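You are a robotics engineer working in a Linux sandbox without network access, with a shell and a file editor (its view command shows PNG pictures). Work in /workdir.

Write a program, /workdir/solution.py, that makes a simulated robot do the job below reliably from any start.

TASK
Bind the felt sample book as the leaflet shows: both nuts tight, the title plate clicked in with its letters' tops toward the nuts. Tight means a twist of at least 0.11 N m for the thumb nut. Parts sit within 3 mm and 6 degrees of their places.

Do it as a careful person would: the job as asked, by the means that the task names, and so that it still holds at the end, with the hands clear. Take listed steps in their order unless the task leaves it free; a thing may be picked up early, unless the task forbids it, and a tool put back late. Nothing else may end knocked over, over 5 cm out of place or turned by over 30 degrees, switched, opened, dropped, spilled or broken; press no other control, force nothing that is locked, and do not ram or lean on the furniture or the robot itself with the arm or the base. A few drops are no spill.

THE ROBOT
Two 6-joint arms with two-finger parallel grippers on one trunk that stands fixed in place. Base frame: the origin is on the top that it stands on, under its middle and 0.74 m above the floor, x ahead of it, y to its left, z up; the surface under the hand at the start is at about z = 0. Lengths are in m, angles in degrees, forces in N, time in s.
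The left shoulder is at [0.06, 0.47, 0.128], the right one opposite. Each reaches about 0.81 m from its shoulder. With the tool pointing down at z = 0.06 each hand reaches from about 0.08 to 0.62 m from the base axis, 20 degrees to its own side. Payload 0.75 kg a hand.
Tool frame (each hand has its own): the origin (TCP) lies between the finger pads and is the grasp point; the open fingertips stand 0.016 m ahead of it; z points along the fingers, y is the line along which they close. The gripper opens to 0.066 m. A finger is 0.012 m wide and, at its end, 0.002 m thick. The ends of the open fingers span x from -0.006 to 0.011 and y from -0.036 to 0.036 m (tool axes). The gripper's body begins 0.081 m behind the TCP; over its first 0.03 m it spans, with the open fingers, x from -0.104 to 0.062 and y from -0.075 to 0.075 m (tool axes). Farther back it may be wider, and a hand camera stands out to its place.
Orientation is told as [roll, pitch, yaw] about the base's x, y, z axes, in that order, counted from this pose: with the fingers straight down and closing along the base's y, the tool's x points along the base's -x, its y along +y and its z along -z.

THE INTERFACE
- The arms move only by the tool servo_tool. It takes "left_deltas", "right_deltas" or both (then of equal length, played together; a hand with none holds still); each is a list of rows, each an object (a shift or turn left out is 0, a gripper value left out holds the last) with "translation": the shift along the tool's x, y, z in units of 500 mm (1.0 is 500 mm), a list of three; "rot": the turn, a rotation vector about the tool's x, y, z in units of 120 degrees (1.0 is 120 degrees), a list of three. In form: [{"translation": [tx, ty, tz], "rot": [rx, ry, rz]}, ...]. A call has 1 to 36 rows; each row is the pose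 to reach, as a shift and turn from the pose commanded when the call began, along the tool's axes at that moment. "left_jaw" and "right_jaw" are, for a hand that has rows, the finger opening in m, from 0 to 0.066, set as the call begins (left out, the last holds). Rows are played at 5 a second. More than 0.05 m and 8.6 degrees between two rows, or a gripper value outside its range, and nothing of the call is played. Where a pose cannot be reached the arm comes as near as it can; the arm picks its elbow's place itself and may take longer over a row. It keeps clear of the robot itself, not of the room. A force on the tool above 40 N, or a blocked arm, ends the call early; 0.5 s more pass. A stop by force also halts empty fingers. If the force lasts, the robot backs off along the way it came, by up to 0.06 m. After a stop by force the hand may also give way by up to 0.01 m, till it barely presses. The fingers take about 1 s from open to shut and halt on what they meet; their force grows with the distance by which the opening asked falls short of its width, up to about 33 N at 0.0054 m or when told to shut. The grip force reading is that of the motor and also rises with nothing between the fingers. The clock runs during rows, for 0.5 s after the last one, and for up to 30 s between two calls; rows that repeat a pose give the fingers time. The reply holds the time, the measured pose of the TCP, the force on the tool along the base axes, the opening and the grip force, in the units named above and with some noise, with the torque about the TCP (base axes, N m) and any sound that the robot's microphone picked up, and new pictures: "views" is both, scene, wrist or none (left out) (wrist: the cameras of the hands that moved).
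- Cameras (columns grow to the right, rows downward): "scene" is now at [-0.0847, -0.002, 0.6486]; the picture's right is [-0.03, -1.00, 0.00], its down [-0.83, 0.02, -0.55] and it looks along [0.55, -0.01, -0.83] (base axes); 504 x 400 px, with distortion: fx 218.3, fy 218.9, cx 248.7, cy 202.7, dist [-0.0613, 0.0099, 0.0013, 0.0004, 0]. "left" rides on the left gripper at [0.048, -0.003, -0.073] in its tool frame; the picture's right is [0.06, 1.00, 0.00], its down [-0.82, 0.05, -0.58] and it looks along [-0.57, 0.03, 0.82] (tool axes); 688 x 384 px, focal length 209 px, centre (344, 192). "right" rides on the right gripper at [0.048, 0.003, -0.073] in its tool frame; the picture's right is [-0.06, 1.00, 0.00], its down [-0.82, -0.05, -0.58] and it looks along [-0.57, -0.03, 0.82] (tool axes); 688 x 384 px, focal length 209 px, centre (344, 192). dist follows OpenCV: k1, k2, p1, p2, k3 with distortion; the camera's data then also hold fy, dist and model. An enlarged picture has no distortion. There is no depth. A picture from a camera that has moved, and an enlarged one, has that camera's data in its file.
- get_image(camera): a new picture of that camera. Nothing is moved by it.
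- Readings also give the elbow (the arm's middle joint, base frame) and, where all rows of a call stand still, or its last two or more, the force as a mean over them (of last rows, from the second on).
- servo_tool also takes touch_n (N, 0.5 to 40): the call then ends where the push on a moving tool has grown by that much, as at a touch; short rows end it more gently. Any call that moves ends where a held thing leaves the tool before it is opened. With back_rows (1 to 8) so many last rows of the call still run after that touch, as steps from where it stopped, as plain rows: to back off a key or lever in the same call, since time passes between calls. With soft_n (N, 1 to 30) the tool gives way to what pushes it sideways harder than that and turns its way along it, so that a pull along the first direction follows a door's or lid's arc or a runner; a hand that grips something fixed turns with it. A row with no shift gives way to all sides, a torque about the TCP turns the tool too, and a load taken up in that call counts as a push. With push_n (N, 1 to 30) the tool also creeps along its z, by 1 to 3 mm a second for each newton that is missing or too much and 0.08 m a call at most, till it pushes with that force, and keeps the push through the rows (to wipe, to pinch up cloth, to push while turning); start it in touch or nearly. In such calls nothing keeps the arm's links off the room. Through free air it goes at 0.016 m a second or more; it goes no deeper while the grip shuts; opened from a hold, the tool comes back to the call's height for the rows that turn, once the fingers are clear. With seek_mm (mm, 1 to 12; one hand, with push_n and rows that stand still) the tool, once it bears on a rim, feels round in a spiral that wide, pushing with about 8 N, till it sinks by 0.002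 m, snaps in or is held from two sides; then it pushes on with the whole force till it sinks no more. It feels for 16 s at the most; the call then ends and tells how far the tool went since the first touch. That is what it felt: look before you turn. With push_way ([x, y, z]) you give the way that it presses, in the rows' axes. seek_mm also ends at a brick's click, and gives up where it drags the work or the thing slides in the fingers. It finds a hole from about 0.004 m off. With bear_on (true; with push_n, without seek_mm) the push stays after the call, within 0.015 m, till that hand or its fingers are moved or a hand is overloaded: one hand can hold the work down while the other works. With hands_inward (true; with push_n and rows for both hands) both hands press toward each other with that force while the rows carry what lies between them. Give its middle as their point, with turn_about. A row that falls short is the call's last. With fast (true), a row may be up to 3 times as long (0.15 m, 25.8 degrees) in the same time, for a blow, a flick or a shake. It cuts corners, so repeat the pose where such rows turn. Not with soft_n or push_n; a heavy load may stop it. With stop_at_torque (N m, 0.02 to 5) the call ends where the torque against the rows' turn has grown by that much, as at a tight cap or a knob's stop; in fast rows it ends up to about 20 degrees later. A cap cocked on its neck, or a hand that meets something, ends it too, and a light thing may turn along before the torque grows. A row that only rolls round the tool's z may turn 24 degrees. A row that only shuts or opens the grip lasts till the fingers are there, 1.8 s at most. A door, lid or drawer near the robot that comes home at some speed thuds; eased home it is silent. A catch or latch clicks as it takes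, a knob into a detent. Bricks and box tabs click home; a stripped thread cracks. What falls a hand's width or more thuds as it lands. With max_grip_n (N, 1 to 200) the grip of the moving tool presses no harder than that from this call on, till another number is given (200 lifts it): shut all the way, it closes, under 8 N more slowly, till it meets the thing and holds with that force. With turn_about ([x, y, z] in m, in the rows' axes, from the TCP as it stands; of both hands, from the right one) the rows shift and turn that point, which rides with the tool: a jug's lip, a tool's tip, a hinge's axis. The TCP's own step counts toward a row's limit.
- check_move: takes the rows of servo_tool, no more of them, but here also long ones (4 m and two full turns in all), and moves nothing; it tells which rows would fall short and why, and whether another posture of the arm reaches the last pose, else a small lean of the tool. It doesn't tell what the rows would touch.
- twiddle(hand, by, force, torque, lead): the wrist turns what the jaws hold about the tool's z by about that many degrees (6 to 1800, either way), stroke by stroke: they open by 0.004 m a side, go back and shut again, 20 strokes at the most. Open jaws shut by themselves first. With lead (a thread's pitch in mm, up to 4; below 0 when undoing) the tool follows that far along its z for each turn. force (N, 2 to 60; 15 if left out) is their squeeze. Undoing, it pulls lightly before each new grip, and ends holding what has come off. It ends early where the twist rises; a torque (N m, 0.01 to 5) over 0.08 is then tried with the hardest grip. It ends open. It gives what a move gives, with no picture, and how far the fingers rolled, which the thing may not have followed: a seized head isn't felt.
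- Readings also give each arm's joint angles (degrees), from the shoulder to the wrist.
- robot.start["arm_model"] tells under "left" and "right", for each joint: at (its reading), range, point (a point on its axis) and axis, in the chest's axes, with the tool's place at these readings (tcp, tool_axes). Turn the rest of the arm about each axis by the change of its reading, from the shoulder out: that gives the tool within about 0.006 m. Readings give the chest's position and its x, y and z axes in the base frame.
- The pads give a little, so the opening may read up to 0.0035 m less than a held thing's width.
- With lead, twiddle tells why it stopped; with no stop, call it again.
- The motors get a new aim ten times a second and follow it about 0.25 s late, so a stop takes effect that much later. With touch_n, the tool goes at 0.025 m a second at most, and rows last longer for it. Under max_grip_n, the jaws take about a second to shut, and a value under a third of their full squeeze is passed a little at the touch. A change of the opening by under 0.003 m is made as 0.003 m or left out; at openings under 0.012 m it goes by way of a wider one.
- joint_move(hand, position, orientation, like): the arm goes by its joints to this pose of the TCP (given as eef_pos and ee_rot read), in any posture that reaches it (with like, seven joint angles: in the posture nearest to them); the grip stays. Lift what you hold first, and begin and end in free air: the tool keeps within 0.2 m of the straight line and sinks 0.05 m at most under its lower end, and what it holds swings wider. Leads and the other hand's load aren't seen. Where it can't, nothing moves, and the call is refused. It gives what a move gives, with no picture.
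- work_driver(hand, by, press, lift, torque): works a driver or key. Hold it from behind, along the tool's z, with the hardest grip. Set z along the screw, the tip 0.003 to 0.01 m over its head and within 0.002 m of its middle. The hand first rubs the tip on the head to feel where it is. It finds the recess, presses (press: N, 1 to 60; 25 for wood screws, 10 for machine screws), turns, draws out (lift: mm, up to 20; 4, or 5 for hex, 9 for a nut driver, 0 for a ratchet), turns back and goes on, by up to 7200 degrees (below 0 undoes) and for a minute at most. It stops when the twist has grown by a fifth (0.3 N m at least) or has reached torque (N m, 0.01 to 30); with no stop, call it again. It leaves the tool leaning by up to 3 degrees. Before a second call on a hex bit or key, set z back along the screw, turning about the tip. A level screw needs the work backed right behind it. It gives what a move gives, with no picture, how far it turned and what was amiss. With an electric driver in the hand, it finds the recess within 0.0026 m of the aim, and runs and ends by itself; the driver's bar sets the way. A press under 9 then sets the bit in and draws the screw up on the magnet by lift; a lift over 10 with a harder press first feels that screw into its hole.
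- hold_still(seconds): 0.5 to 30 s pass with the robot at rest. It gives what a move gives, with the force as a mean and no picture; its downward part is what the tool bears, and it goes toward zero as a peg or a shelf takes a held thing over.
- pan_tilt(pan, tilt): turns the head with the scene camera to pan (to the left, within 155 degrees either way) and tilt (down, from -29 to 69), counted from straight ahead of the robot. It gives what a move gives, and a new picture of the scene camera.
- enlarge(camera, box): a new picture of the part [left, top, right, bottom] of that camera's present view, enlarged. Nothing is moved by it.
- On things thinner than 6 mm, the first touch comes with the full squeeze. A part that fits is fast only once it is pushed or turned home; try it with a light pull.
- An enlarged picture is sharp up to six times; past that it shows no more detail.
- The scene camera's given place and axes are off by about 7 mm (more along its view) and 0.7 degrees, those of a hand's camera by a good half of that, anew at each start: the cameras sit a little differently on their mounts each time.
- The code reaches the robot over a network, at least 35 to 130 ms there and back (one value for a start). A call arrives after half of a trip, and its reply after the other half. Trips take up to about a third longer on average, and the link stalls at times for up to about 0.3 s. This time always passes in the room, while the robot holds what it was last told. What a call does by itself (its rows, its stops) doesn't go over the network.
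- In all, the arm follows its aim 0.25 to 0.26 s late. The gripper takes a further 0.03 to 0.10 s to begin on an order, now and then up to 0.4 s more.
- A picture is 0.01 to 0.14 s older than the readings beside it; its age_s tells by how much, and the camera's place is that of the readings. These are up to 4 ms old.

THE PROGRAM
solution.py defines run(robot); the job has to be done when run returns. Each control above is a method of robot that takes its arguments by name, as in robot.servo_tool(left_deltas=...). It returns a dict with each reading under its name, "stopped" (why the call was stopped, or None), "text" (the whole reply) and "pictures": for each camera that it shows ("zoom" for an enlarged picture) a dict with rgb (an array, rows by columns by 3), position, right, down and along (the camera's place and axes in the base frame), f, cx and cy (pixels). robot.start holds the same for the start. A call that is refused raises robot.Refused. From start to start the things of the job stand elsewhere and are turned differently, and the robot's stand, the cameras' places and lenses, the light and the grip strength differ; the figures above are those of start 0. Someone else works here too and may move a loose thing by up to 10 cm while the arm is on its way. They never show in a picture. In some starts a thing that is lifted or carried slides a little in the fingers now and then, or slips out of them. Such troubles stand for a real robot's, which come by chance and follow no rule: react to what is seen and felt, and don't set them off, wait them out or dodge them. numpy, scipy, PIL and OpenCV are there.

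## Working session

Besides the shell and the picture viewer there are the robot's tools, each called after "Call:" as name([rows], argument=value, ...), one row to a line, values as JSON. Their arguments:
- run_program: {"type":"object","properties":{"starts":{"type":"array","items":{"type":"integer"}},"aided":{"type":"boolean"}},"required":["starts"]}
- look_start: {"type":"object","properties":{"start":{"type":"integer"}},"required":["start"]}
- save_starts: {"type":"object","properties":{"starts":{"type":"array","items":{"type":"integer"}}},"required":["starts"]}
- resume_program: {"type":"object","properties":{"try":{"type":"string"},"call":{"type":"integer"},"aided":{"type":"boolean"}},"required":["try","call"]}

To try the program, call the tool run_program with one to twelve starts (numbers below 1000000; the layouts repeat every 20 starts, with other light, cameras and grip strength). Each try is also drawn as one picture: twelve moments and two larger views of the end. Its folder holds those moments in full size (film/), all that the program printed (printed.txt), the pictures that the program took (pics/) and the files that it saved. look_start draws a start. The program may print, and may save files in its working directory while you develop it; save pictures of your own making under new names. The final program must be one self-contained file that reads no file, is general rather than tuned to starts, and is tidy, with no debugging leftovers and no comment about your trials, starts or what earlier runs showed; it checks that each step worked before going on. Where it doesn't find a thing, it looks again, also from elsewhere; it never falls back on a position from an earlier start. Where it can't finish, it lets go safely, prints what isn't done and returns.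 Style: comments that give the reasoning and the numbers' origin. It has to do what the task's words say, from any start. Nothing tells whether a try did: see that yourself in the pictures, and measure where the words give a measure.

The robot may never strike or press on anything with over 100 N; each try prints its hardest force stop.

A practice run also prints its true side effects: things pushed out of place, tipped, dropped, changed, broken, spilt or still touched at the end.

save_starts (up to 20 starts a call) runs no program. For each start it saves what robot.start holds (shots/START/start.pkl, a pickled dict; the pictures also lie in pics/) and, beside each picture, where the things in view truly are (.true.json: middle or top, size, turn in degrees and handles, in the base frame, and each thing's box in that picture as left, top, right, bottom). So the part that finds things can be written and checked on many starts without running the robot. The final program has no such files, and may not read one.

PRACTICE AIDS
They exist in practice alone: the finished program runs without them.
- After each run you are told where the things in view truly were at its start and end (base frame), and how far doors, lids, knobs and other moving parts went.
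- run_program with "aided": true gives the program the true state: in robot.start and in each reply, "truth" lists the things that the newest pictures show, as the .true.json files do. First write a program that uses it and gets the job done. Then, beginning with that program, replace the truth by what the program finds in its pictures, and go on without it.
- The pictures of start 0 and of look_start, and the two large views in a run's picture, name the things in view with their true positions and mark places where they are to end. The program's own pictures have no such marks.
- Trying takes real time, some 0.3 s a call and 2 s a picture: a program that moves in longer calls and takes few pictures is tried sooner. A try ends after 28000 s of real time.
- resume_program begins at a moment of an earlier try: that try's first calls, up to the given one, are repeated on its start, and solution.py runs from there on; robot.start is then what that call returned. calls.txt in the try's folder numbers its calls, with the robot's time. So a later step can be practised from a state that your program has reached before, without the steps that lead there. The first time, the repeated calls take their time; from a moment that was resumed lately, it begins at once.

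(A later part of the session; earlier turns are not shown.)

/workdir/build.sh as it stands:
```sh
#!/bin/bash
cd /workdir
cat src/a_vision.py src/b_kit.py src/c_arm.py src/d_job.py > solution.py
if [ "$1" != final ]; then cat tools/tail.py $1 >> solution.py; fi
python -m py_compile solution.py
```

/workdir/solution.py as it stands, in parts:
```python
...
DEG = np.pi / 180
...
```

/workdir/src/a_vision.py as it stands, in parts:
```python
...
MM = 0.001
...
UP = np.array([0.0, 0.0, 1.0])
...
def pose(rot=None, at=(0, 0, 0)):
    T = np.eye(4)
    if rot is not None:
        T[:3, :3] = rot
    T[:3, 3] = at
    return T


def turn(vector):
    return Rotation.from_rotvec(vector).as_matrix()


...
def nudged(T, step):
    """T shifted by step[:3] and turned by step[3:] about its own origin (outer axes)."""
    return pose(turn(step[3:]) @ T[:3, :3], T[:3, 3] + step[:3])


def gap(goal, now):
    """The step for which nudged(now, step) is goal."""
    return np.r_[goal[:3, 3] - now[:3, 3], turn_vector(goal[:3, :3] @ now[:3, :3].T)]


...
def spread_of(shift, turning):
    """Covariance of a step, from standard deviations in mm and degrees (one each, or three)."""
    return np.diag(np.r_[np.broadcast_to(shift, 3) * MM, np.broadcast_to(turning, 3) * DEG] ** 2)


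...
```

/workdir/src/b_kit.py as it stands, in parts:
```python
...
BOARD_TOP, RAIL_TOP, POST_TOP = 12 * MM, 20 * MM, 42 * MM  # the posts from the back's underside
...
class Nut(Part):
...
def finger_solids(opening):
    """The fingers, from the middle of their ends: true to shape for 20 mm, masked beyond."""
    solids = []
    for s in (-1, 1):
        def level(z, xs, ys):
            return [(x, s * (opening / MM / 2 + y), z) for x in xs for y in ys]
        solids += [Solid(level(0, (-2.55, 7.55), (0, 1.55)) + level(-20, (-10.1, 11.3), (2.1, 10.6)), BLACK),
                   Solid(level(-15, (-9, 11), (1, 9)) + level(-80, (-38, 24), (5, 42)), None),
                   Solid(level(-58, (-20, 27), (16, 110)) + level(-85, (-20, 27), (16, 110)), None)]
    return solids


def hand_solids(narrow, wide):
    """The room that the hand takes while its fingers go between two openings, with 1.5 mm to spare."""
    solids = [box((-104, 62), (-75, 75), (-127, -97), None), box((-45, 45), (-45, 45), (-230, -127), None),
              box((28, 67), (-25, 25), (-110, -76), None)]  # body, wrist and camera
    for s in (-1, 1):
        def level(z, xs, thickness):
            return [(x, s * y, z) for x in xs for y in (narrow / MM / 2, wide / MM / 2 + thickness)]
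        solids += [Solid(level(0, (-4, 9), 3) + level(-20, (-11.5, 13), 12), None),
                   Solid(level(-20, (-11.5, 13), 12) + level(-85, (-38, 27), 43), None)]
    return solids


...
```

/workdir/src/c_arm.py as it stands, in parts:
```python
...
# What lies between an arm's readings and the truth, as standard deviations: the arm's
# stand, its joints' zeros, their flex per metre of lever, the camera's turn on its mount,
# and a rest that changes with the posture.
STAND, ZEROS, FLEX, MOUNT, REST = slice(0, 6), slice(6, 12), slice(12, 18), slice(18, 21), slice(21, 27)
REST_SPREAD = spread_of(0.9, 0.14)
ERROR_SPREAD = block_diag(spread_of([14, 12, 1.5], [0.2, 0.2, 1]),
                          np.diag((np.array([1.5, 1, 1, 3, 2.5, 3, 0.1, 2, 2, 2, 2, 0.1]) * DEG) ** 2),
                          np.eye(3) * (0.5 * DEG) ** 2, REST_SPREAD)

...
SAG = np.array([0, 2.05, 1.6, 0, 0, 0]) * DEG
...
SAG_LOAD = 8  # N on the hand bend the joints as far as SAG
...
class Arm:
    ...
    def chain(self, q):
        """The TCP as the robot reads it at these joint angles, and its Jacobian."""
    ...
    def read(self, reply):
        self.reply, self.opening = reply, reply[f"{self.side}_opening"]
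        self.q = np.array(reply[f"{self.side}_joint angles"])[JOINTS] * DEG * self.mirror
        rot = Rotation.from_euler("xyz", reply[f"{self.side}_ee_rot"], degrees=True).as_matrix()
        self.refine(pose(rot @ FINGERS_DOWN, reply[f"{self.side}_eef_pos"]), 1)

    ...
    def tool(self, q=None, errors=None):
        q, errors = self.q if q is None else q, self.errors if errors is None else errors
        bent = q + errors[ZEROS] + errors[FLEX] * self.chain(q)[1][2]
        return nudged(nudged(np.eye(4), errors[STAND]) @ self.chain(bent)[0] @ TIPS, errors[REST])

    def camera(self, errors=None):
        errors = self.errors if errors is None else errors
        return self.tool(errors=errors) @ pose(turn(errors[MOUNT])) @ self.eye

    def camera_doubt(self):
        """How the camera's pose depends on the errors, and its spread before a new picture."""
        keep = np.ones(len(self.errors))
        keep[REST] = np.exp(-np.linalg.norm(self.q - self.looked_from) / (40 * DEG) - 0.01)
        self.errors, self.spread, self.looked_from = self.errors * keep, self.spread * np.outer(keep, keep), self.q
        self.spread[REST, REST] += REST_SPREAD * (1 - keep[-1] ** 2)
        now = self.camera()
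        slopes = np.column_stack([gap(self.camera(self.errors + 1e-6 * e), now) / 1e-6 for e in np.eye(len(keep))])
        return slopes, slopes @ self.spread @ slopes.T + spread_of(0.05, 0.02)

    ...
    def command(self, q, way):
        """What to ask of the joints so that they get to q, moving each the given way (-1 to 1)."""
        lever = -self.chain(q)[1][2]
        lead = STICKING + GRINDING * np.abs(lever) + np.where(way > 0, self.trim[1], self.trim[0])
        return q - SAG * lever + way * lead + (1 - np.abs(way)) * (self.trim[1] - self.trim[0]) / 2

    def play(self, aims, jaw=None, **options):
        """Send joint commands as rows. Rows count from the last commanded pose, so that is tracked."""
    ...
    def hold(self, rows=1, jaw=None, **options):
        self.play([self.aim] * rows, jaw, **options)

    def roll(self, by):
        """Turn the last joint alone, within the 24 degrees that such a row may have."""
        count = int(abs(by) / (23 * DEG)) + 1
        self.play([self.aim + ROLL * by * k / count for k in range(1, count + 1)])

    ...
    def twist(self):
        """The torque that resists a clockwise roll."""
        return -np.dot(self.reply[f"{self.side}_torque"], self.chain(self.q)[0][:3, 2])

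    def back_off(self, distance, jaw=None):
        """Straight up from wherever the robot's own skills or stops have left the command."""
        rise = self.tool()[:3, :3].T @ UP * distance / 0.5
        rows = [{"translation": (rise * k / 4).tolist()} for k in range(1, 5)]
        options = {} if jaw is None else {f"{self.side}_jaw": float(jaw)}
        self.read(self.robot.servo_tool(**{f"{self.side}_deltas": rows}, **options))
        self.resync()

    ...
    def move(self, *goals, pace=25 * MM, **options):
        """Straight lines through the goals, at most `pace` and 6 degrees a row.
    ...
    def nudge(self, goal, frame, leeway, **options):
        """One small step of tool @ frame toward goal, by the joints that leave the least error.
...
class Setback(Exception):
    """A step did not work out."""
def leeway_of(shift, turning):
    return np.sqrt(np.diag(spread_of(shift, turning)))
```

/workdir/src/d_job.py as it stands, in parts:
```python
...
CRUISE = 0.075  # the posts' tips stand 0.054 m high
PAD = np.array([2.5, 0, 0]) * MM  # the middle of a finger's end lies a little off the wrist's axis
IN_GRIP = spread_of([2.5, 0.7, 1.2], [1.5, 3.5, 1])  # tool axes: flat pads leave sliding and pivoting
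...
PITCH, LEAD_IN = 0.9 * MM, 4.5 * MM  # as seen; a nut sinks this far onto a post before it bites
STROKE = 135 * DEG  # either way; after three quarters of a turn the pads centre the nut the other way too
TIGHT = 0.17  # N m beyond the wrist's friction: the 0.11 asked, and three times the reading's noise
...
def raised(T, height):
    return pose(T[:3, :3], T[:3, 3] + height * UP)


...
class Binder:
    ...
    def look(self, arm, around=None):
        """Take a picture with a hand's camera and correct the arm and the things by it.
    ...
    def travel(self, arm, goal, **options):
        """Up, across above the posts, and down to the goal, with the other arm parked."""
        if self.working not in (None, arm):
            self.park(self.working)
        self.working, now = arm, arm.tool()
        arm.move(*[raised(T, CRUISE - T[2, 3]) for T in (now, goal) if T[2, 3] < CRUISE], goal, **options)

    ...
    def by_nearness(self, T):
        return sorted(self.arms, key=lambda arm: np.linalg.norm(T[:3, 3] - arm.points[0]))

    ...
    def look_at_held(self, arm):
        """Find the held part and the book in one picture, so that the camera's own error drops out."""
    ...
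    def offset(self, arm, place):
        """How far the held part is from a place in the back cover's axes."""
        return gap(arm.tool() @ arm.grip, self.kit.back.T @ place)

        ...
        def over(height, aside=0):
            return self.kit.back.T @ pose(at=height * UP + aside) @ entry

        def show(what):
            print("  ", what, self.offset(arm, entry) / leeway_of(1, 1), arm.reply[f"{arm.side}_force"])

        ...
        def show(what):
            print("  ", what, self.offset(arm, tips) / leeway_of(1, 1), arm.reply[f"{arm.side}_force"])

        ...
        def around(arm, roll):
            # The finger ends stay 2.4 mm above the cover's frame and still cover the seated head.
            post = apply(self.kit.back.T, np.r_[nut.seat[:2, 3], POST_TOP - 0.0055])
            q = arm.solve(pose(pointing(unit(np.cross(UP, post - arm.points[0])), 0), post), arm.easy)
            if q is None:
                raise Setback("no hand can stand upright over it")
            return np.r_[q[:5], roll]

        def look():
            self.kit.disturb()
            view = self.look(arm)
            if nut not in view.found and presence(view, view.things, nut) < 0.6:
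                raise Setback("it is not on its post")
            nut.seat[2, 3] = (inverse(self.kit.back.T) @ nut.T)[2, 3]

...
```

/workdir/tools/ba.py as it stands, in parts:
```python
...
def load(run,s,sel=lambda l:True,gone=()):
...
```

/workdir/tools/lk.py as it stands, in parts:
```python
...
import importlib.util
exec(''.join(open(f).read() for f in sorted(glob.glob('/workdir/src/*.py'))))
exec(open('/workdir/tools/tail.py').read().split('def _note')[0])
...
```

```bash
cd /workdir; cp -r src /tmp/src_v2; python - <<'E'
import re
def sub(f,a,b,n=1):
    s=open(f).read(); assert s.count(a)>=1,(f,a); assert n==0 or s.count(a)==n,(f,a,s.count(a)); open(f,'w').write(s.replace(a,b))
sub('src/b_kit.py',"level(0, (-2.55, 7.55), (0, 1.55)) + level(-20, (-10.1, 11.3), (2.1, 10.6))","level(0, (-1.25, 8.85), (0, 1.55)) + level(-20, (-8.8, 12.6), (2.1, 10.6))")
sub('src/b_kit.py',"level(-15, (-9, 11), (1, 9)) + level(-80, (-38, 24), (5, 42))","level(-15, (-7.7, 12.3), (1, 9)) + level(-80, (-37, 25), (5, 42))")
sub('src/b_kit.py',"level(-58, (-20, 27), (16, 110)) + level(-85, (-20, 27), (16, 110))","level(-58, (-19, 28), (16, 110)) + level(-85, (-19, 28), (16, 110))")
sub('src/b_kit.py',"level(0, (-4, 9), 3) + level(-20, (-11.5, 13), 12), None)","level(0, (-2.7, 10.3), 3) + level(-20, (-10.3, 14.1), 12), None)")
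sub('src/b_kit.py',"level(-20, (-11.5, 13), 12) + level(-85, (-38, 27), 43)","level(-20, (-10.3, 14.1), 12) + level(-85, (-38, 28), 43)")
sub('src/d_job.py',"PAD = np.array([2.5, 0, 0])","PAD = np.array([3.8, 0, 0])")
sub('src/c_arm.py',"slice(18, 21), slice(21, 27)","slice(18, 24), slice(24, 30)")
sub('src/c_arm.py',"REST_SPREAD = spread_of(0.9, 0.14)","REST_SPREAD = spread_of(0.6, 0.1)")
sub('src/c_arm.py',"np.eye(3) * (0.5 * DEG) ** 2, REST_SPREAD)","spread_of([0.6, 0.6, 0.3], 0.5), REST_SPREAD)")
sub('src/c_arm.py',"@ pose(turn(errors[MOUNT])) @ self.eye","@ nudged(np.eye(4), errors[MOUNT]) @ self.eye")
sub('src/c_arm.py',"np.linalg.norm(self.q - self.looked_from)","np.linalg.norm((self.q - self.looked_from)[:5])")
sub('src/c_arm.py',"the camera's turn on its mount","the camera's seat on its mount")
E
sed -n 1,200p runs/033_start1/printed.txt | cut -c1-160 | grep -v "^  look" | head -150
```

```text
board [ 0.35 -0.01  0.  ] [0. 0. 0.] 0.6528862
fingers 0.9746835443037974 [ 48.56   2.02 -92.24]
fingers 0.9871794871794872 [ 42.45   1.14 -88.54]
== green leaf
  shut 0.0509 [ -17.69   -3.1     0.83 1000.  ]
   back moved [-0.14  0.   -0.    0.01  0.03 -0.01] grip [ 0.45  0.37 -0.54 -0.08 -0.03  0.24]
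   beside [-14.37   0.92   6.6    0.04  -0.15   0.01] [-0.1, 0.7, -0.7]
   aligned [ 0.08 -0.15  1.94  0.19  0.23  0.1 ] [4.2, -6.4, 0.9]
   engaged [ 0.17  1.75 -1.87  0.78  0.59  0.21] [-2.5, 3.2, -1.4]
   back moved [-0.19  0.37  0.    0.    0.05 -0.08] grip [-0.66  0.01  0.15  0.08 -0.16 -0.03]
   beside [-15.55  -2.26   2.97   0.12   0.21   0.17] [3.2, -7.5, -0.1]
   aligned [ 0.2  -0.33  3.02  0.02  0.08  0.04] [0.6, -2.2, -0.2]
   engaged [ 0.    1.26 -1.98  0.67  0.4   0.06] [-0.2, 1.2, -0.7]
   back moved [-0.26  0.3  -0.   -0.    0.04 -0.14] grip [ 0.48  0.02 -0.16 -0.14 -0.4   0.02]
   beside [-16.13  -0.52   6.83  -0.31  -0.21  -0.06] [-0.2, -1.9, -3.1]
   aligned [ 0.17  0.19  2.26  0.02 -0.04 -0.06] [0.6, -0.6, -1.6]
   engaged [ 0.93 -0.14 -3.76  0.25  0.04 -0.03] [-0.8, 1.9, -1.0]
   back moved [-0.11 -0.39  0.    0.01 -0.   -0.07] grip [-0.08 -0.03  0.19  0.24 -0.01 -0.03]
   seen [-0.73 -0.06 -3.77  0.2   0.34  0.03] [-0.8, 1.9, -1.0]
   centred [ 0.51  0.59 -3.53  0.19  0.7   0.  ] [-1.3, 4.0, -1.0]
   ledge [  0.71   1.18 -14.23   0.64   1.     0.16] [-0.8, 2.2, -1.4]
   down [  0.8    1.69 -35.11   0.16  -0.1    0.05] [0.7, -1.8, 0.3]
  lies True 0.98 [-0.35  0.42  0.17  0.08 -0.09  0.06]
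CHECKPOINT 61 green leaf
== spacer 1
  shut 0.015 [   0.16   -2.23    0.27 1000.  ]
   back moved [ 0.17 -0.06  0.06  0.01  0.05  0.01] grip [-0.07  0.17  0.18 -0.28 -0.36 -0.21]
   beside [-17.17   0.53   5.06  -0.21   0.03   0.33] [1.0, -1.3, -0.7]
   aligned [ 0.12  0.15  3.11  0.09 -0.32 -0.18] [-1.8, 4.2, -2.5]
   engaged [ 0.9   0.54 -7.41  0.82  0.08  0.02] [-1.2, 2.9, -2.2]
   back moved [-0.09 -0.07  0.09  0.04  0.07 -0.05] grip [-0.1   0.14 -0.67  0.58 -0.33 -0.18]
   seen [-0.58  0.4  -6.91  0.4   0.62  0.15] [-1.2, 2.9, -2.2]
   centred [-0.58  0.4  -6.91  0.4   0.62  0.15] [-1.2, 2.9, -2.2]
   ledge [  1.48  -0.14 -16.27   0.68   0.81   0.15] [0.2, 0.7, -1.1]
   down [  1.23  -0.26 -31.36  -0.12  -0.22   0.14] [3.7, -4.1, 0.3]
  lies True 0.98 [ 0.12 -0.09  0.7   0.    0.07  0.05]
CHECKPOINT 82 spacer 1
== blue leaf
  shut 0.0509 [ -17.48    1.7     0.78 1000.  ]
   back moved [ 0.13 -0.   -0.   -0.01  0.01  0.09] grip [-1.35 -0.52  0.17  1.07  0.14 -0.03]
   beside [-15.45   0.58   7.95   0.01  -0.75  -0.14] [-0.3, -2.1, -0.5]
   aligned [-0.11  0.29  3.27 -0.04  0.29  0.27] [-1.1, -0.1, -2.2]
   engaged [-0.19 -0.72 -6.67 -0.91  0.72 -0.12] [0.6, 0.6, -0.6]
   back moved [ 0.07 -0.61 -0.    0.01  0.   -0.12] grip [ 0.64 -0.02  0.9   0.67  2.76  0.1 ]
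   seen [-0.22 -0.85 -7.38 -3.65  0.09 -0.14] [0.6, 0.6, -0.6]
   centred [ 0.49  0.32 -5.4  -1.42 -1.25 -0.22] [2.8, 4.8, 0.5]
   ledge [  0.3   -0.11 -14.96  -2.11  -0.99   0.25] [0.1, 0.3, -1.1]
   down [  0.14  -0.01 -30.49  -0.09  -0.02  -0.22] [1.2, 1.9, -0.5]
  lies True 0.98 [ 0.02 -0.33  0.25 -0.16 -0.91  0.05]
CHECKPOINT 107 blue leaf
== spacer 2
  shut 0.015 [   0.17    2.      0.42 1000.  ]
   back moved [-0.19 -0.09  0.05  0.01  0.02 -0.02] grip [-2.07 -0.25  1.89  0.01  0.48  0.3 ]
   beside [-14.04   2.33   6.44  -0.55   0.1   -0.11] [-0.1, -1.0, -1.3]
   aligned [ 0.38  0.36  2.71 -0.06  0.26 -0.24] [-0.5, -0.7, -0.6]
   engaged [ 0.12 -0.43 -1.8  -0.36  0.4  -0.01] [3.3, 4.6, 4.0]
   back moved [ 0.    0.02  0.05 -0.01  0.01 -0.09] grip [-0.16  0.01  0.07  0.09  0.14 -0.07]
   beside [-14.66   0.29   7.16  -0.2   -0.06   0.26] [-0.4, 1.2, -1.0]
   aligned [ 0.38 -0.04  3.18 -0.11 -0.12 -0.07] [-0.1, 0.1, 0.4]
   engaged [ 0.54 -0.31 -1.92 -0.47  0.08 -0.02] [-3.1, -5.4, -0.8]
   back moved [ 0.02  0.1   0.02  0.01 -0.02  0.01] grip [-0.23  0.03  0.18 -0.01  0.28 -0.05]
   beside [-13.02   0.14   6.73  -0.16  -0.12   0.17] [2.3, 3.3, -0.1]
   aligned [-0.39 -0.16  2.34 -0.25  0.09  0.1 ] [-3.6, -4.1, -0.9]
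   engaged [ 0.21  0.19 -1.86 -0.46  0.2   0.04] [-4.2, -7.4, 0.0]
   back moved [ 0.01  0.08  0.04  0.    0.   -0.  ] grip [-0.08 -0.03  0.03  0.04  0.28  0.02]
   beside [-12.88   0.46   7.11  -0.26  -0.09  -0.22] [2.5, 5.0, -0.2]
   aligned [-0.03 -0.34  2.43 -0.26  0.05 -0.04] [-0.3, -0.8, -0.6]
   engaged [ 0.62  0.3  -2.4  -0.43 -0.   -0.  ] [-1.3, -2.0, -0.4]
   back moved [ 0.37 -0.43 -0.02 -0.    0.   -0.34] grip [ 0.65  0.01 -1.16 -0.03  0.41  0.03]
   seen [ 0.28 -0.44 -1.11 -0.84  0.14  0.32] [-1.3, -2.0, -0.4]
   back moved [ 0.61 -0.34 -0.    0.   -0.   -0.35] grip [-0.63 -0.02  1.12 -0.05 -0.4  -0.02]
   beside [-13.88   1.34   5.36   0.38   0.11   0.31] [0.7, 2.0, -1.0]
   aligned [-0.28 -0.3   2.9  -0.08  0.18 -0.13] [-0.2, -0.3, -1.8]
   engaged [ 0.51  0.48 -1.11 -0.12  0.12 -0.21] [-1.6, -2.2, -1.0]
   back moved [-0.24 -0.05  0.06 -0.01  0.03  0.09] grip [-0.24  0.02  0.16  0.01  0.13 -0.04]
   beside [-13.66  -0.6    8.31  -0.1   -0.01  -0.05] [-0.3, 0.0, -0.1]
   aligned [-0.09  0.42  3.54  0.    0.19  0.05] [-1.8, -3.7, -0.8]
   engaged [ 0.04  0.52 -2.06 -0.35  0.43  0.1 ] [-1.0, -3.2, 0.1]
   back moved [ 0.44 -0.29 -0.01 -0.    0.01 -0.01] grip [ 1.13 -0.04 -1.18  0.02  0.34 -0.04]
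   seen [-0.56 -0.97 -0.7  -0.65  0.5   0.11] [-1.0, -3.2, 0.1]
spacer 2: it does not go on
  candidate [ 265.4  -346.44   20.  ] 3.3885849
  ways [(98, 2), (97, 8), (94, 2), (93, 2), (89, 4), (86, 13), (80, 13), (77, 1)] [ 264.24 -345.91   22.  ]
  shut 0.0147 [  -0.16    3.31    0.5  1000.  ]
   back moved [-0.19  0.22  0.05 -0.    0.02  0.01] grip [-1.55  0.13  3.22  0.08 -1.52  0.16]
   beside [-12.51   1.78   6.26   1.62  -0.1   -0.3 ] [-2.0, -3.3, -0.5]
   aligned [ 0.34  0.    2.57  0.06  0.28 -0.23] [-0.5, -1.7, -0.4]
   engaged [ 0.28  0.54 -5.39 -0.35  0.5   0.07] [-1.6, -2.8, -2.1]
   back moved [ 0.27  0.13 -0.04 -0.01 -0.01  0.13] grip [ 0.19 -0.25  0.54  0.22 -1.65 -0.21]
   seen [ 0.46 -0.32 -5.31  1.32  0.43  0.13] [-1.6, -2.8, -2.1]
   centred [ 0.46 -0.32 -5.31  1.32  0.43  0.13] [-1.6, -2.8, -2.1]
   ledge [ -0.03   1.28 -15.11   1.11   0.87  -0.05] [-1.1, -1.8, -0.6]
   down [ -0.18   0.79 -29.02   0.05  -0.02   0.28] [2.5, 4.7, -0.1]
  lies True 0.99 [ 0.12 -0.04  0.68 -0.05  0.07  0.06]
CHECKPOINT 189 spacer 2
== red leaf
  shut 0.0509 [ -17.7    -2.98    0.72 1000.  ]
   back moved [-0.55  0.02 -0.01 -0.01 -0.02  0.29] grip [ 0.01  0.37 -0.34 -0.59 -0.07  0.04]
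   beside [-14.96   1.36   6.89   0.19  -0.26  -0.33] [-0.7, 0.7, -0.8]
   aligned [ 0.05  0.34  3.47  0.07  0.17 -0.02] [0.4, -0.9, -0.4]
   engaged [ 0.24  1.01 -5.57  0.73  0.51  0.26] [-1.3, 3.1, -1.7]
   back moved [-0.27  0.3  -0.01  0.   -0.    0.29] grip [-2.28 -0.01  0.66  0.23 -0.44 -0.07]
   seen [-0.92 -1.96 -5.45  0.26  0.78  0.02] [-1.3, 3.1, -1.7]
   centred [ 0.58 -0.11 -5.32  0.86  0.52  0.06] [-1.6, 2.3, -2.1]
   ledge [  0.74   0.51 -14.91   1.65   0.96  -0.  ] [-3.1, 3.8, -2.1]
   down [  1.2   -0.09 -26.33   0.11   0.02   0.2 ] [0.9, -0.6, -1.8]
  lies True 0.97 [-0.07  0.29 -0.08  0.09 -0.71  0.13]
CHECKPOINT 219 red leaf
== spacer 3
  shut 0.015 [   0.25   -2.08    0.36 1000.  ]
   back moved [ 0.24 -0.14 -0.02  0.    0.02  0.  ] grip [ 0.34  0.23  0.52  0.35 -0.34 -0.17]
   beside [-15.92   1.11   5.89  -0.2    0.4   -0.15] [1.4, -2.4, -0.9]
   aligned [ 0.1  -0.41  2.69  0.08 -0.13 -0.13] [-0.4, 1.1, -0.9]
   engaged [ 0.59  1.   -4.74  0.79  0.2  -0.08] [0.5, -1.8, -0.3]
   back moved [-0.13  0.4  -0.01  0.01 -0.    0.12] grip [-0.08  0.07 -0.66  0.39  0.35 -0.01]
   seen [-0.87  0.28 -4.05  1.05  0.61 -0.2 ] [0.5, -1.8, -0.3]
   centred [ 0.88  0.01 -5.8   0.95  0.8  -0.07] [1.8, -2.7, -0.1]
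   ledge [  0.78   0.03 -13.51   1.37   1.1   -0.11] [-1.4, 3.6, 0.2]
   down [  1.13  -0.38 -23.07   0.01  -0.21   0.04] [0.3, -0.2, -1.4]
  lies False 0.98 [ 0.07  0.05  0.1   0.01  0.   -0.07]
CHECKPOINT 247 spacer 3
== yellow leaf
  shut 0.0509 [ -17.52    2.07   -0.03 1000.  ]
   back moved [ 0.06 -0.15 -0.   -0.    0.01  0.1 ] grip [-0.83 -0.52  0.39  0.9   0.26  0.28]
   beside [-12.13   1.76   5.29  -0.36  -0.68  -0.45] [3.6, 5.9, -0.5]
   aligned [-0.38 -0.4   2.47 -0.3   0.49  0.2 ] [0.9, 0.2, -0.4]
   engaged [-0.3  -0.23 -5.39 -0.74  0.7   0.15] [-0.8, 0.3, 0.2]
   back moved [ 0.05 -0.25 -0.    0.    0.    0.05] grip [-0.01 -0.01  0.16 -0.32 -0.13  0.06]
   seen [-0.29 -0.49 -5.36 -0.63  1.06  0.13] [-0.8, 0.3, 0.2]
   centred [-0.29 -0.49 -5.36 -0.63  1.06  0.13] [-0.8, 0.3, 0.2]
   ledge [  0.16   0.83 -13.51  -0.9    1.22   0.02] [0.7, 2.5, -0.7]
   down [  0.89  -0.07 -22.07  -0.16  -0.04   0.22] [0.5, 0.1, -1.5]
  lies True 0.98 [ 0.33 -0.42 -0.09 -0.1  -0.64 -0.01]
CHECKPOINT 269 yellow leaf
== spacer 4
  shut 0.015 [   0.13    2.33    0.15 1000.  ]
   back moved [ 0.22  0.15 -0.03 -0.    0.01  0.12] grip [-2.16 -0.15  1.44  0.12  0.41  0.39]
   beside [-14.32   0.22   5.69  -0.74   0.22  -0.69] [-2.2, -5.1, -1.5]
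   aligned [ 0.46  0.18  1.56  0.09  0.22 -0.14] [0.2, 0.0, -1.7]
   engaged [ 0.55 -0.35 -0.99 -0.33  0.21 -0.19] [-1.1, -3.4, 0.1]
   back moved [ 0.05  0.1  -0.03 -0.01  0.01  0.12] grip [-0.53 -0.03  0.31 -0.    0.45  0.02]
   beside [-13.41   1.17   6.28  -0.36  -0.    -0.23] [1.2, 1.8, -1.6]
   aligned [ 0.33 -0.06  1.87 -0.19  0.23 -0.15] [0.4, 0.2, 1.1]
   engaged [ 0.69  0.3  -1.2  -0.28  0.39 -0.19] [-1.0, -1.9, -0.5]
   back moved [ 0.1  -0.02 -0.03 -0.    0.01 -0.01] grip [-0.39 -0.02  0.22 -0.16  0.66  0.05]
   beside [-13.16   1.33   6.43  -0.64   0.16   0.18] [-0.8, 0.6, -1.1]
   aligned [ 0.37 -0.34  1.64 -0.28  0.25 -0.11] [2.3, 3.4, 0.2]
   engaged [ 0.53 -0.46 -1.36 -0.44  0.42 -0.14] [-1.1, -1.6, 1.7]
   back moved [ 0.03 -0.35 -0.03 -0.    0.01  0.03] grip [ 0.07 -0.01  0.05 -0.01  0.41  0.07]
   beside [-13.86   0.69   7.95  -0.31  -0.05  -0.1 ] [3.0, 4.2, 0.1]
```

```bash
cd /workdir; cat > /tmp/s1.py <<'E'
import pickle,sys,numpy as np
np.set_printoptions(suppress=True,precision=1,linewidth=220)
for run in sys.argv[1:]:
    L=pickle.load(open(f'runs/{run}/log.pkl','rb'))['log']
    print(run)
    cur=None
    for i,c in enumerate(L):
        if c is None or c[0]!='servo_tool': continue
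        k,r=c[1],c[2]
        side='left' if 'left_deltas' in k else 'right'
        j=k.get(side+'_jaw')
        p=np.array(r[side+'_eef_pos'])*1000
        if j==0 and p[2]>58 and 0.014<r[side+'_opening']<0.018: cur=[p]; i0=i; F=[]
        elif j is not None and cur is not None:
            d=np.array(cur)-cur[0]
            print(i0,side,len(d),'xy',np.linalg.norm(d[:,:2],axis=1).max().round(1),'z',d[:,2].min().round(1),d[:,2].max().round(1),'open',p-cur[-1],'Fz',np.mean([f[2] for f in F]).round(1),'Fxy',np.max([np.hypot(*f[:2]) for f in F]).round(1)); cur=None
        elif cur is not None: cur.append(p); F.append(r[side+'_force'])
E
python /tmp/s1.py 033_start4 033_start1 033_start10
```

```text
033_start4
382 left 10 xy 2.4 z 0.0 0.8 open [-0.1  0.4 -0.1] Fz 0.3 Fxy 4.4
413 left 10 xy 1.1 z -1.0 0.0 open [ 0.1 -0.2  0.2] Fz 1.4 Fxy 6.2
426 left 10 xy 0.7 z -0.7 0.0 open [ 0.  -0.1 -0.8] Fz 1.2 Fxy 4.0
439 left 10 xy 2.4 z -0.9 0.0 open [1.4 1.  0. ] Fz -0.0 Fxy 3.2
452 left 10 xy 1.8 z -0.6 0.0 open [0.4 0.1 0. ] Fz 0.7 Fxy 2.6
483 left 10 xy 0.4 z 0.0 0.5 open [0.2 0.1 0.2] Fz 0.2 Fxy 4.2
496 left 13 xy 1.1 z -0.1 0.1 open [-0.1 -0.3 -0.2] Fz -0.0 Fxy 4.4
512 left 13 xy 0.8 z 0.0 1.0 open [-0.1 -0.6 -0.1] Fz -0.1 Fxy 4.6
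528 left 6 xy 2.0 z -0.1 0.6 open [-0.1  0.1  0.1] Fz -0.0 Fxy 4.7
624 right 10 xy 1.1 z -0.1 1.2 open [ 0.1  0.2 -0.9] Fz 0.6 Fxy 9.3
637 right 10 xy 1.7 z -0.6 0.1 open [-0.2 -0.3  0. ] Fz 0.5 Fxy 5.9
659 right 10 xy 4.1 z -0.2 1.1 open [-0.7  0.2  0.2] Fz 0.1 Fxy 7.2
672 right 10 xy 2.2 z 0.0 0.8 open [-1.4  0.2  0. ] Fz -0.1 Fxy 7.8
685 right 10 xy 3.5 z -0.3 1.5 open [-0.9  0.8  0.2] Fz 0.9 Fxy 7.6
698 right 10 xy 1.2 z -0.6 0.0 open [-0.4 -0.2 -0.1] Fz 0.4 Fxy 5.9
711 right 10 xy 3.6 z -0.1 1.4 open [-1.8  0.6 -0.6] Fz 0.4 Fxy 6.4
724 right 10 xy 3.2 z 0.0 2.0 open [-0.9  1.   0.4] Fz -0.9 Fxy 8.5
737 right 6 xy 1.4 z -0.4 0.0 open [ 0.   0.  -0.1] Fz 2.1 Fxy 3.5
033_start1
602 right 10 xy 2.4 z -0.1 0.4 open [-0.3  0.  -0.1] Fz 0.7 Fxy 6.0
615 right 10 xy 2.8 z 0.0 0.3 open [-0.7  0.4 -0.2] Fz 0.4 Fxy 4.8
637 right 10 xy 3.5 z 0.0 0.9 open [-1.7 -0.5 -0.2] Fz 0.1 Fxy 3.4
650 right 10 xy 1.0 z -0.1 0.1 open [-0.3 -0.2  0.1] Fz 0.6 Fxy 8.2
663 right 10 xy 3.2 z -0.5 0.2 open [-1.  -0.3 -0.1] Fz -0.1 Fxy 4.1
676 right 10 xy 1.4 z 0.0 0.4 open [-0.1  0.   0. ] Fz -0.1 Fxy 4.7
689 right 13 xy 3.3 z -0.2 0.4 open [-0.4 -0.4  0. ] Fz 0.8 Fxy 8.3
705 right 16 xy 2.3 z 0.0 0.9 open [-1.2 -0.5  0.1] Fz 0.1 Fxy 4.2
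724 right 3 xy 0.4 z 0.0 0.0 open [ 0.   0.  -0.1] Fz 0.2 Fxy 1.3
805 left 10 xy 0.6 z -0.1 0.1 open [-0.4 -0.3  0. ] Fz 0.2 Fxy 5.9
818 left 10 xy 0.9 z -0.2 0.2 open [0.  0.1 0. ] Fz -0.3 Fxy 7.7
840 left 10 xy 0.7 z -0.5 0.0 open [-0.1  0.   0. ] Fz 0.2 Fxy 4.6
853 left 10 xy 0.5 z -0.5 0.0 open [ 0.   0.1 -0.1] Fz 1.1 Fxy 3.1
866 left 10 xy 0.9 z -0.5 0.0 open [-0.1  0.4  0.1] Fz 0.3 Fxy 6.9
879 left 10 xy 0.6 z -0.5 0.0 open [0. 0. 0.] Fz 0.4 Fxy 5.9
892 left 10 xy 0.5 z -0.6 0.0 open [-0.1  0.3  0.1] Fz 0.7 Fxy 5.9
923 left 10 xy 1.2 z 0.0 1.5 open [0.  0.4 0. ] Fz 0.3 Fxy 5.4
936 left 8 xy 0.8 z -0.2 0.0 open [-0.1  0.1  0. ] Fz 0.6 Fxy 5.7
033_start10
617 left 10 xy 3.2 z 0.0 1.9 open [0.4 0.2 0. ] Fz -0.7 Fxy 3.2
```

```bash
cd /workdir; cat > /tmp/sub.py <<'E'
def sub(f,a,b,n=1):
    f='/workdir/src/'+{'a':'a_vision','b':'b_kit','c':'c_arm','d':'d_job'}[f]+'.py'
    s=open(f).read(); assert s.count(a)>=1,(f,a); assert n==0 or s.count(a)==n,(f,a,s.count(a)); open(f,'w').write(s.replace(a,b))
def between(f,a,b,new):
    f='/workdir/src/'+{'a':'a_vision','b':'b_kit','c':'c_arm','d':'d_job'}[f]+'.py'
    s=open(f).read(); assert s.count(a)==1,(f,a,s.count(a)); i=s.index(a); j=s.index(b,i+len(a)) if b else len(s); open(f,'w').write(s[:i]+new+s[j:])
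E
python - <<'E'
exec(open('/tmp/sub.py').read())
between('c','    def press(self, force):','    def twist(self):','''    def bend(self, force):
        """What to add to the joints' command so that the hand bears straight down with this force.

        Asking for a deeper pose would push sideways too, through the wrist.
        """
        return -SAG * self.chain(self.q)[1][2] * force / SAG_LOAD

    def press(self, force):
        self.play([self.command(self.q, np.sign(self.bend(1))) + self.bend(force)] * 3)

''')
between('c','    def back_off(self','    def resync','')
between('d','''            arm.nudge(over(under - 0.003), arm.grip''','''            arm.move(raised(arm.tool(), 0.008), touching=True)''','''            for _ in range(3):  # a step down lands within about 1.5 mm
                arm.nudge(over(under - 0.003), arm.grip, aligned * [0.9, 0.9, 1.7, 2.5, 2, 0.9], touching=True)
                show("engaged")
                if self.offset(arm, entry)[2] < under - 0.0005:
                    break
            if self.offset(arm, entry)[2] < under:
                self.look_at_held(arm)
                show("seen")
                if self.offset(arm, entry)[2] < under:
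                    return
''')
between('d','''        arm, friction = self.by_nearness(nut.T)[0], []''','''    # ------------------------------------------------------------ the title plate''','''        arm, friction = self.by_nearness(nut.T)[0], []
        self.travel(arm, raised(arm.tool(around(arm, STROKE)), 0.022), jaw=0.03)
        look()
        for k in range(6):  # an idle stroke shows the wrist's friction, and its axis in the pictures
            arm.roll(-STROKE / 3)
            friction.append(arm.twist())
            if k % 2:
                self.look(arm)
        print("   friction", np.array(friction), arm.errors[MOUNT] / leeway_of(1, 1))
        arm.roll(2 * STROKE)
        look()
        arm.move(arm.tool(around(arm, STROKE)), pace=8 * MM)
        for _ in range(24):
            # Rolling shakes the other joints out of their friction, so the command is mended after it.
            goal = around(arm, STROKE)
            miss = gap(arm.tool(goal), arm.tool())[:3]
            aim = np.r_[(arm.aim + 0.7 * (goal - arm.q))[:5], STROKE]
            if np.linalg.norm(miss) > 2 * MM:
                arm.play([aim])
                arm.roll(-STROKE)
                print("   dry", miss / MM)
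            else:
                arm.play([aim], jaw=0)
                if arm.opening < nut.width - 4 * MM:
                    raise Setback("the fingers missed it")
                twists, step, start = [0.0], 8 * DEG, arm.tool()
                arm.aim = aim + arm.bend(4)  # bearing down keeps the light book in its nest
                while arm.aim[5] > -STROKE and min(twists[-2:]) < TIGHT:
                    arm.roll(-step)
                    twists.append(arm.twist() - np.mean(friction))
                    step = (8 if max(twists[-3:]) > 0.07 else 33) * DEG
                    if np.any(np.abs(gap(arm.tool(), start)[:3] + 1.5 * MM * UP) > 2.5 * MM):
                        break
                print(f"   stroke nut {(nut.seat[2, 3] - POST_TOP) / MM:.1f} miss", miss / MM, "went", gap(arm.tool(), start)[:3] / MM, arm.opening, np.array(twists[1:]))
                arm.play([np.r_[aim[:5], arm.aim[5]]])
                arm.hold(1, jaw=0.027)
                nut.seat[2, 3] -= PITCH * (STROKE - arm.q[5]) / (2 * np.pi)
                if min(twists[-2:]) >= TIGHT:
                    arm.move(raised(arm.tool(), 0.03), pace=8 * MM)
                    return look()
            arm.roll(STROKE - arm.aim[5])
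            look()
        raise Setback("it does not get tight")

''')
E
./build.sh
```

```text
(no output)
```

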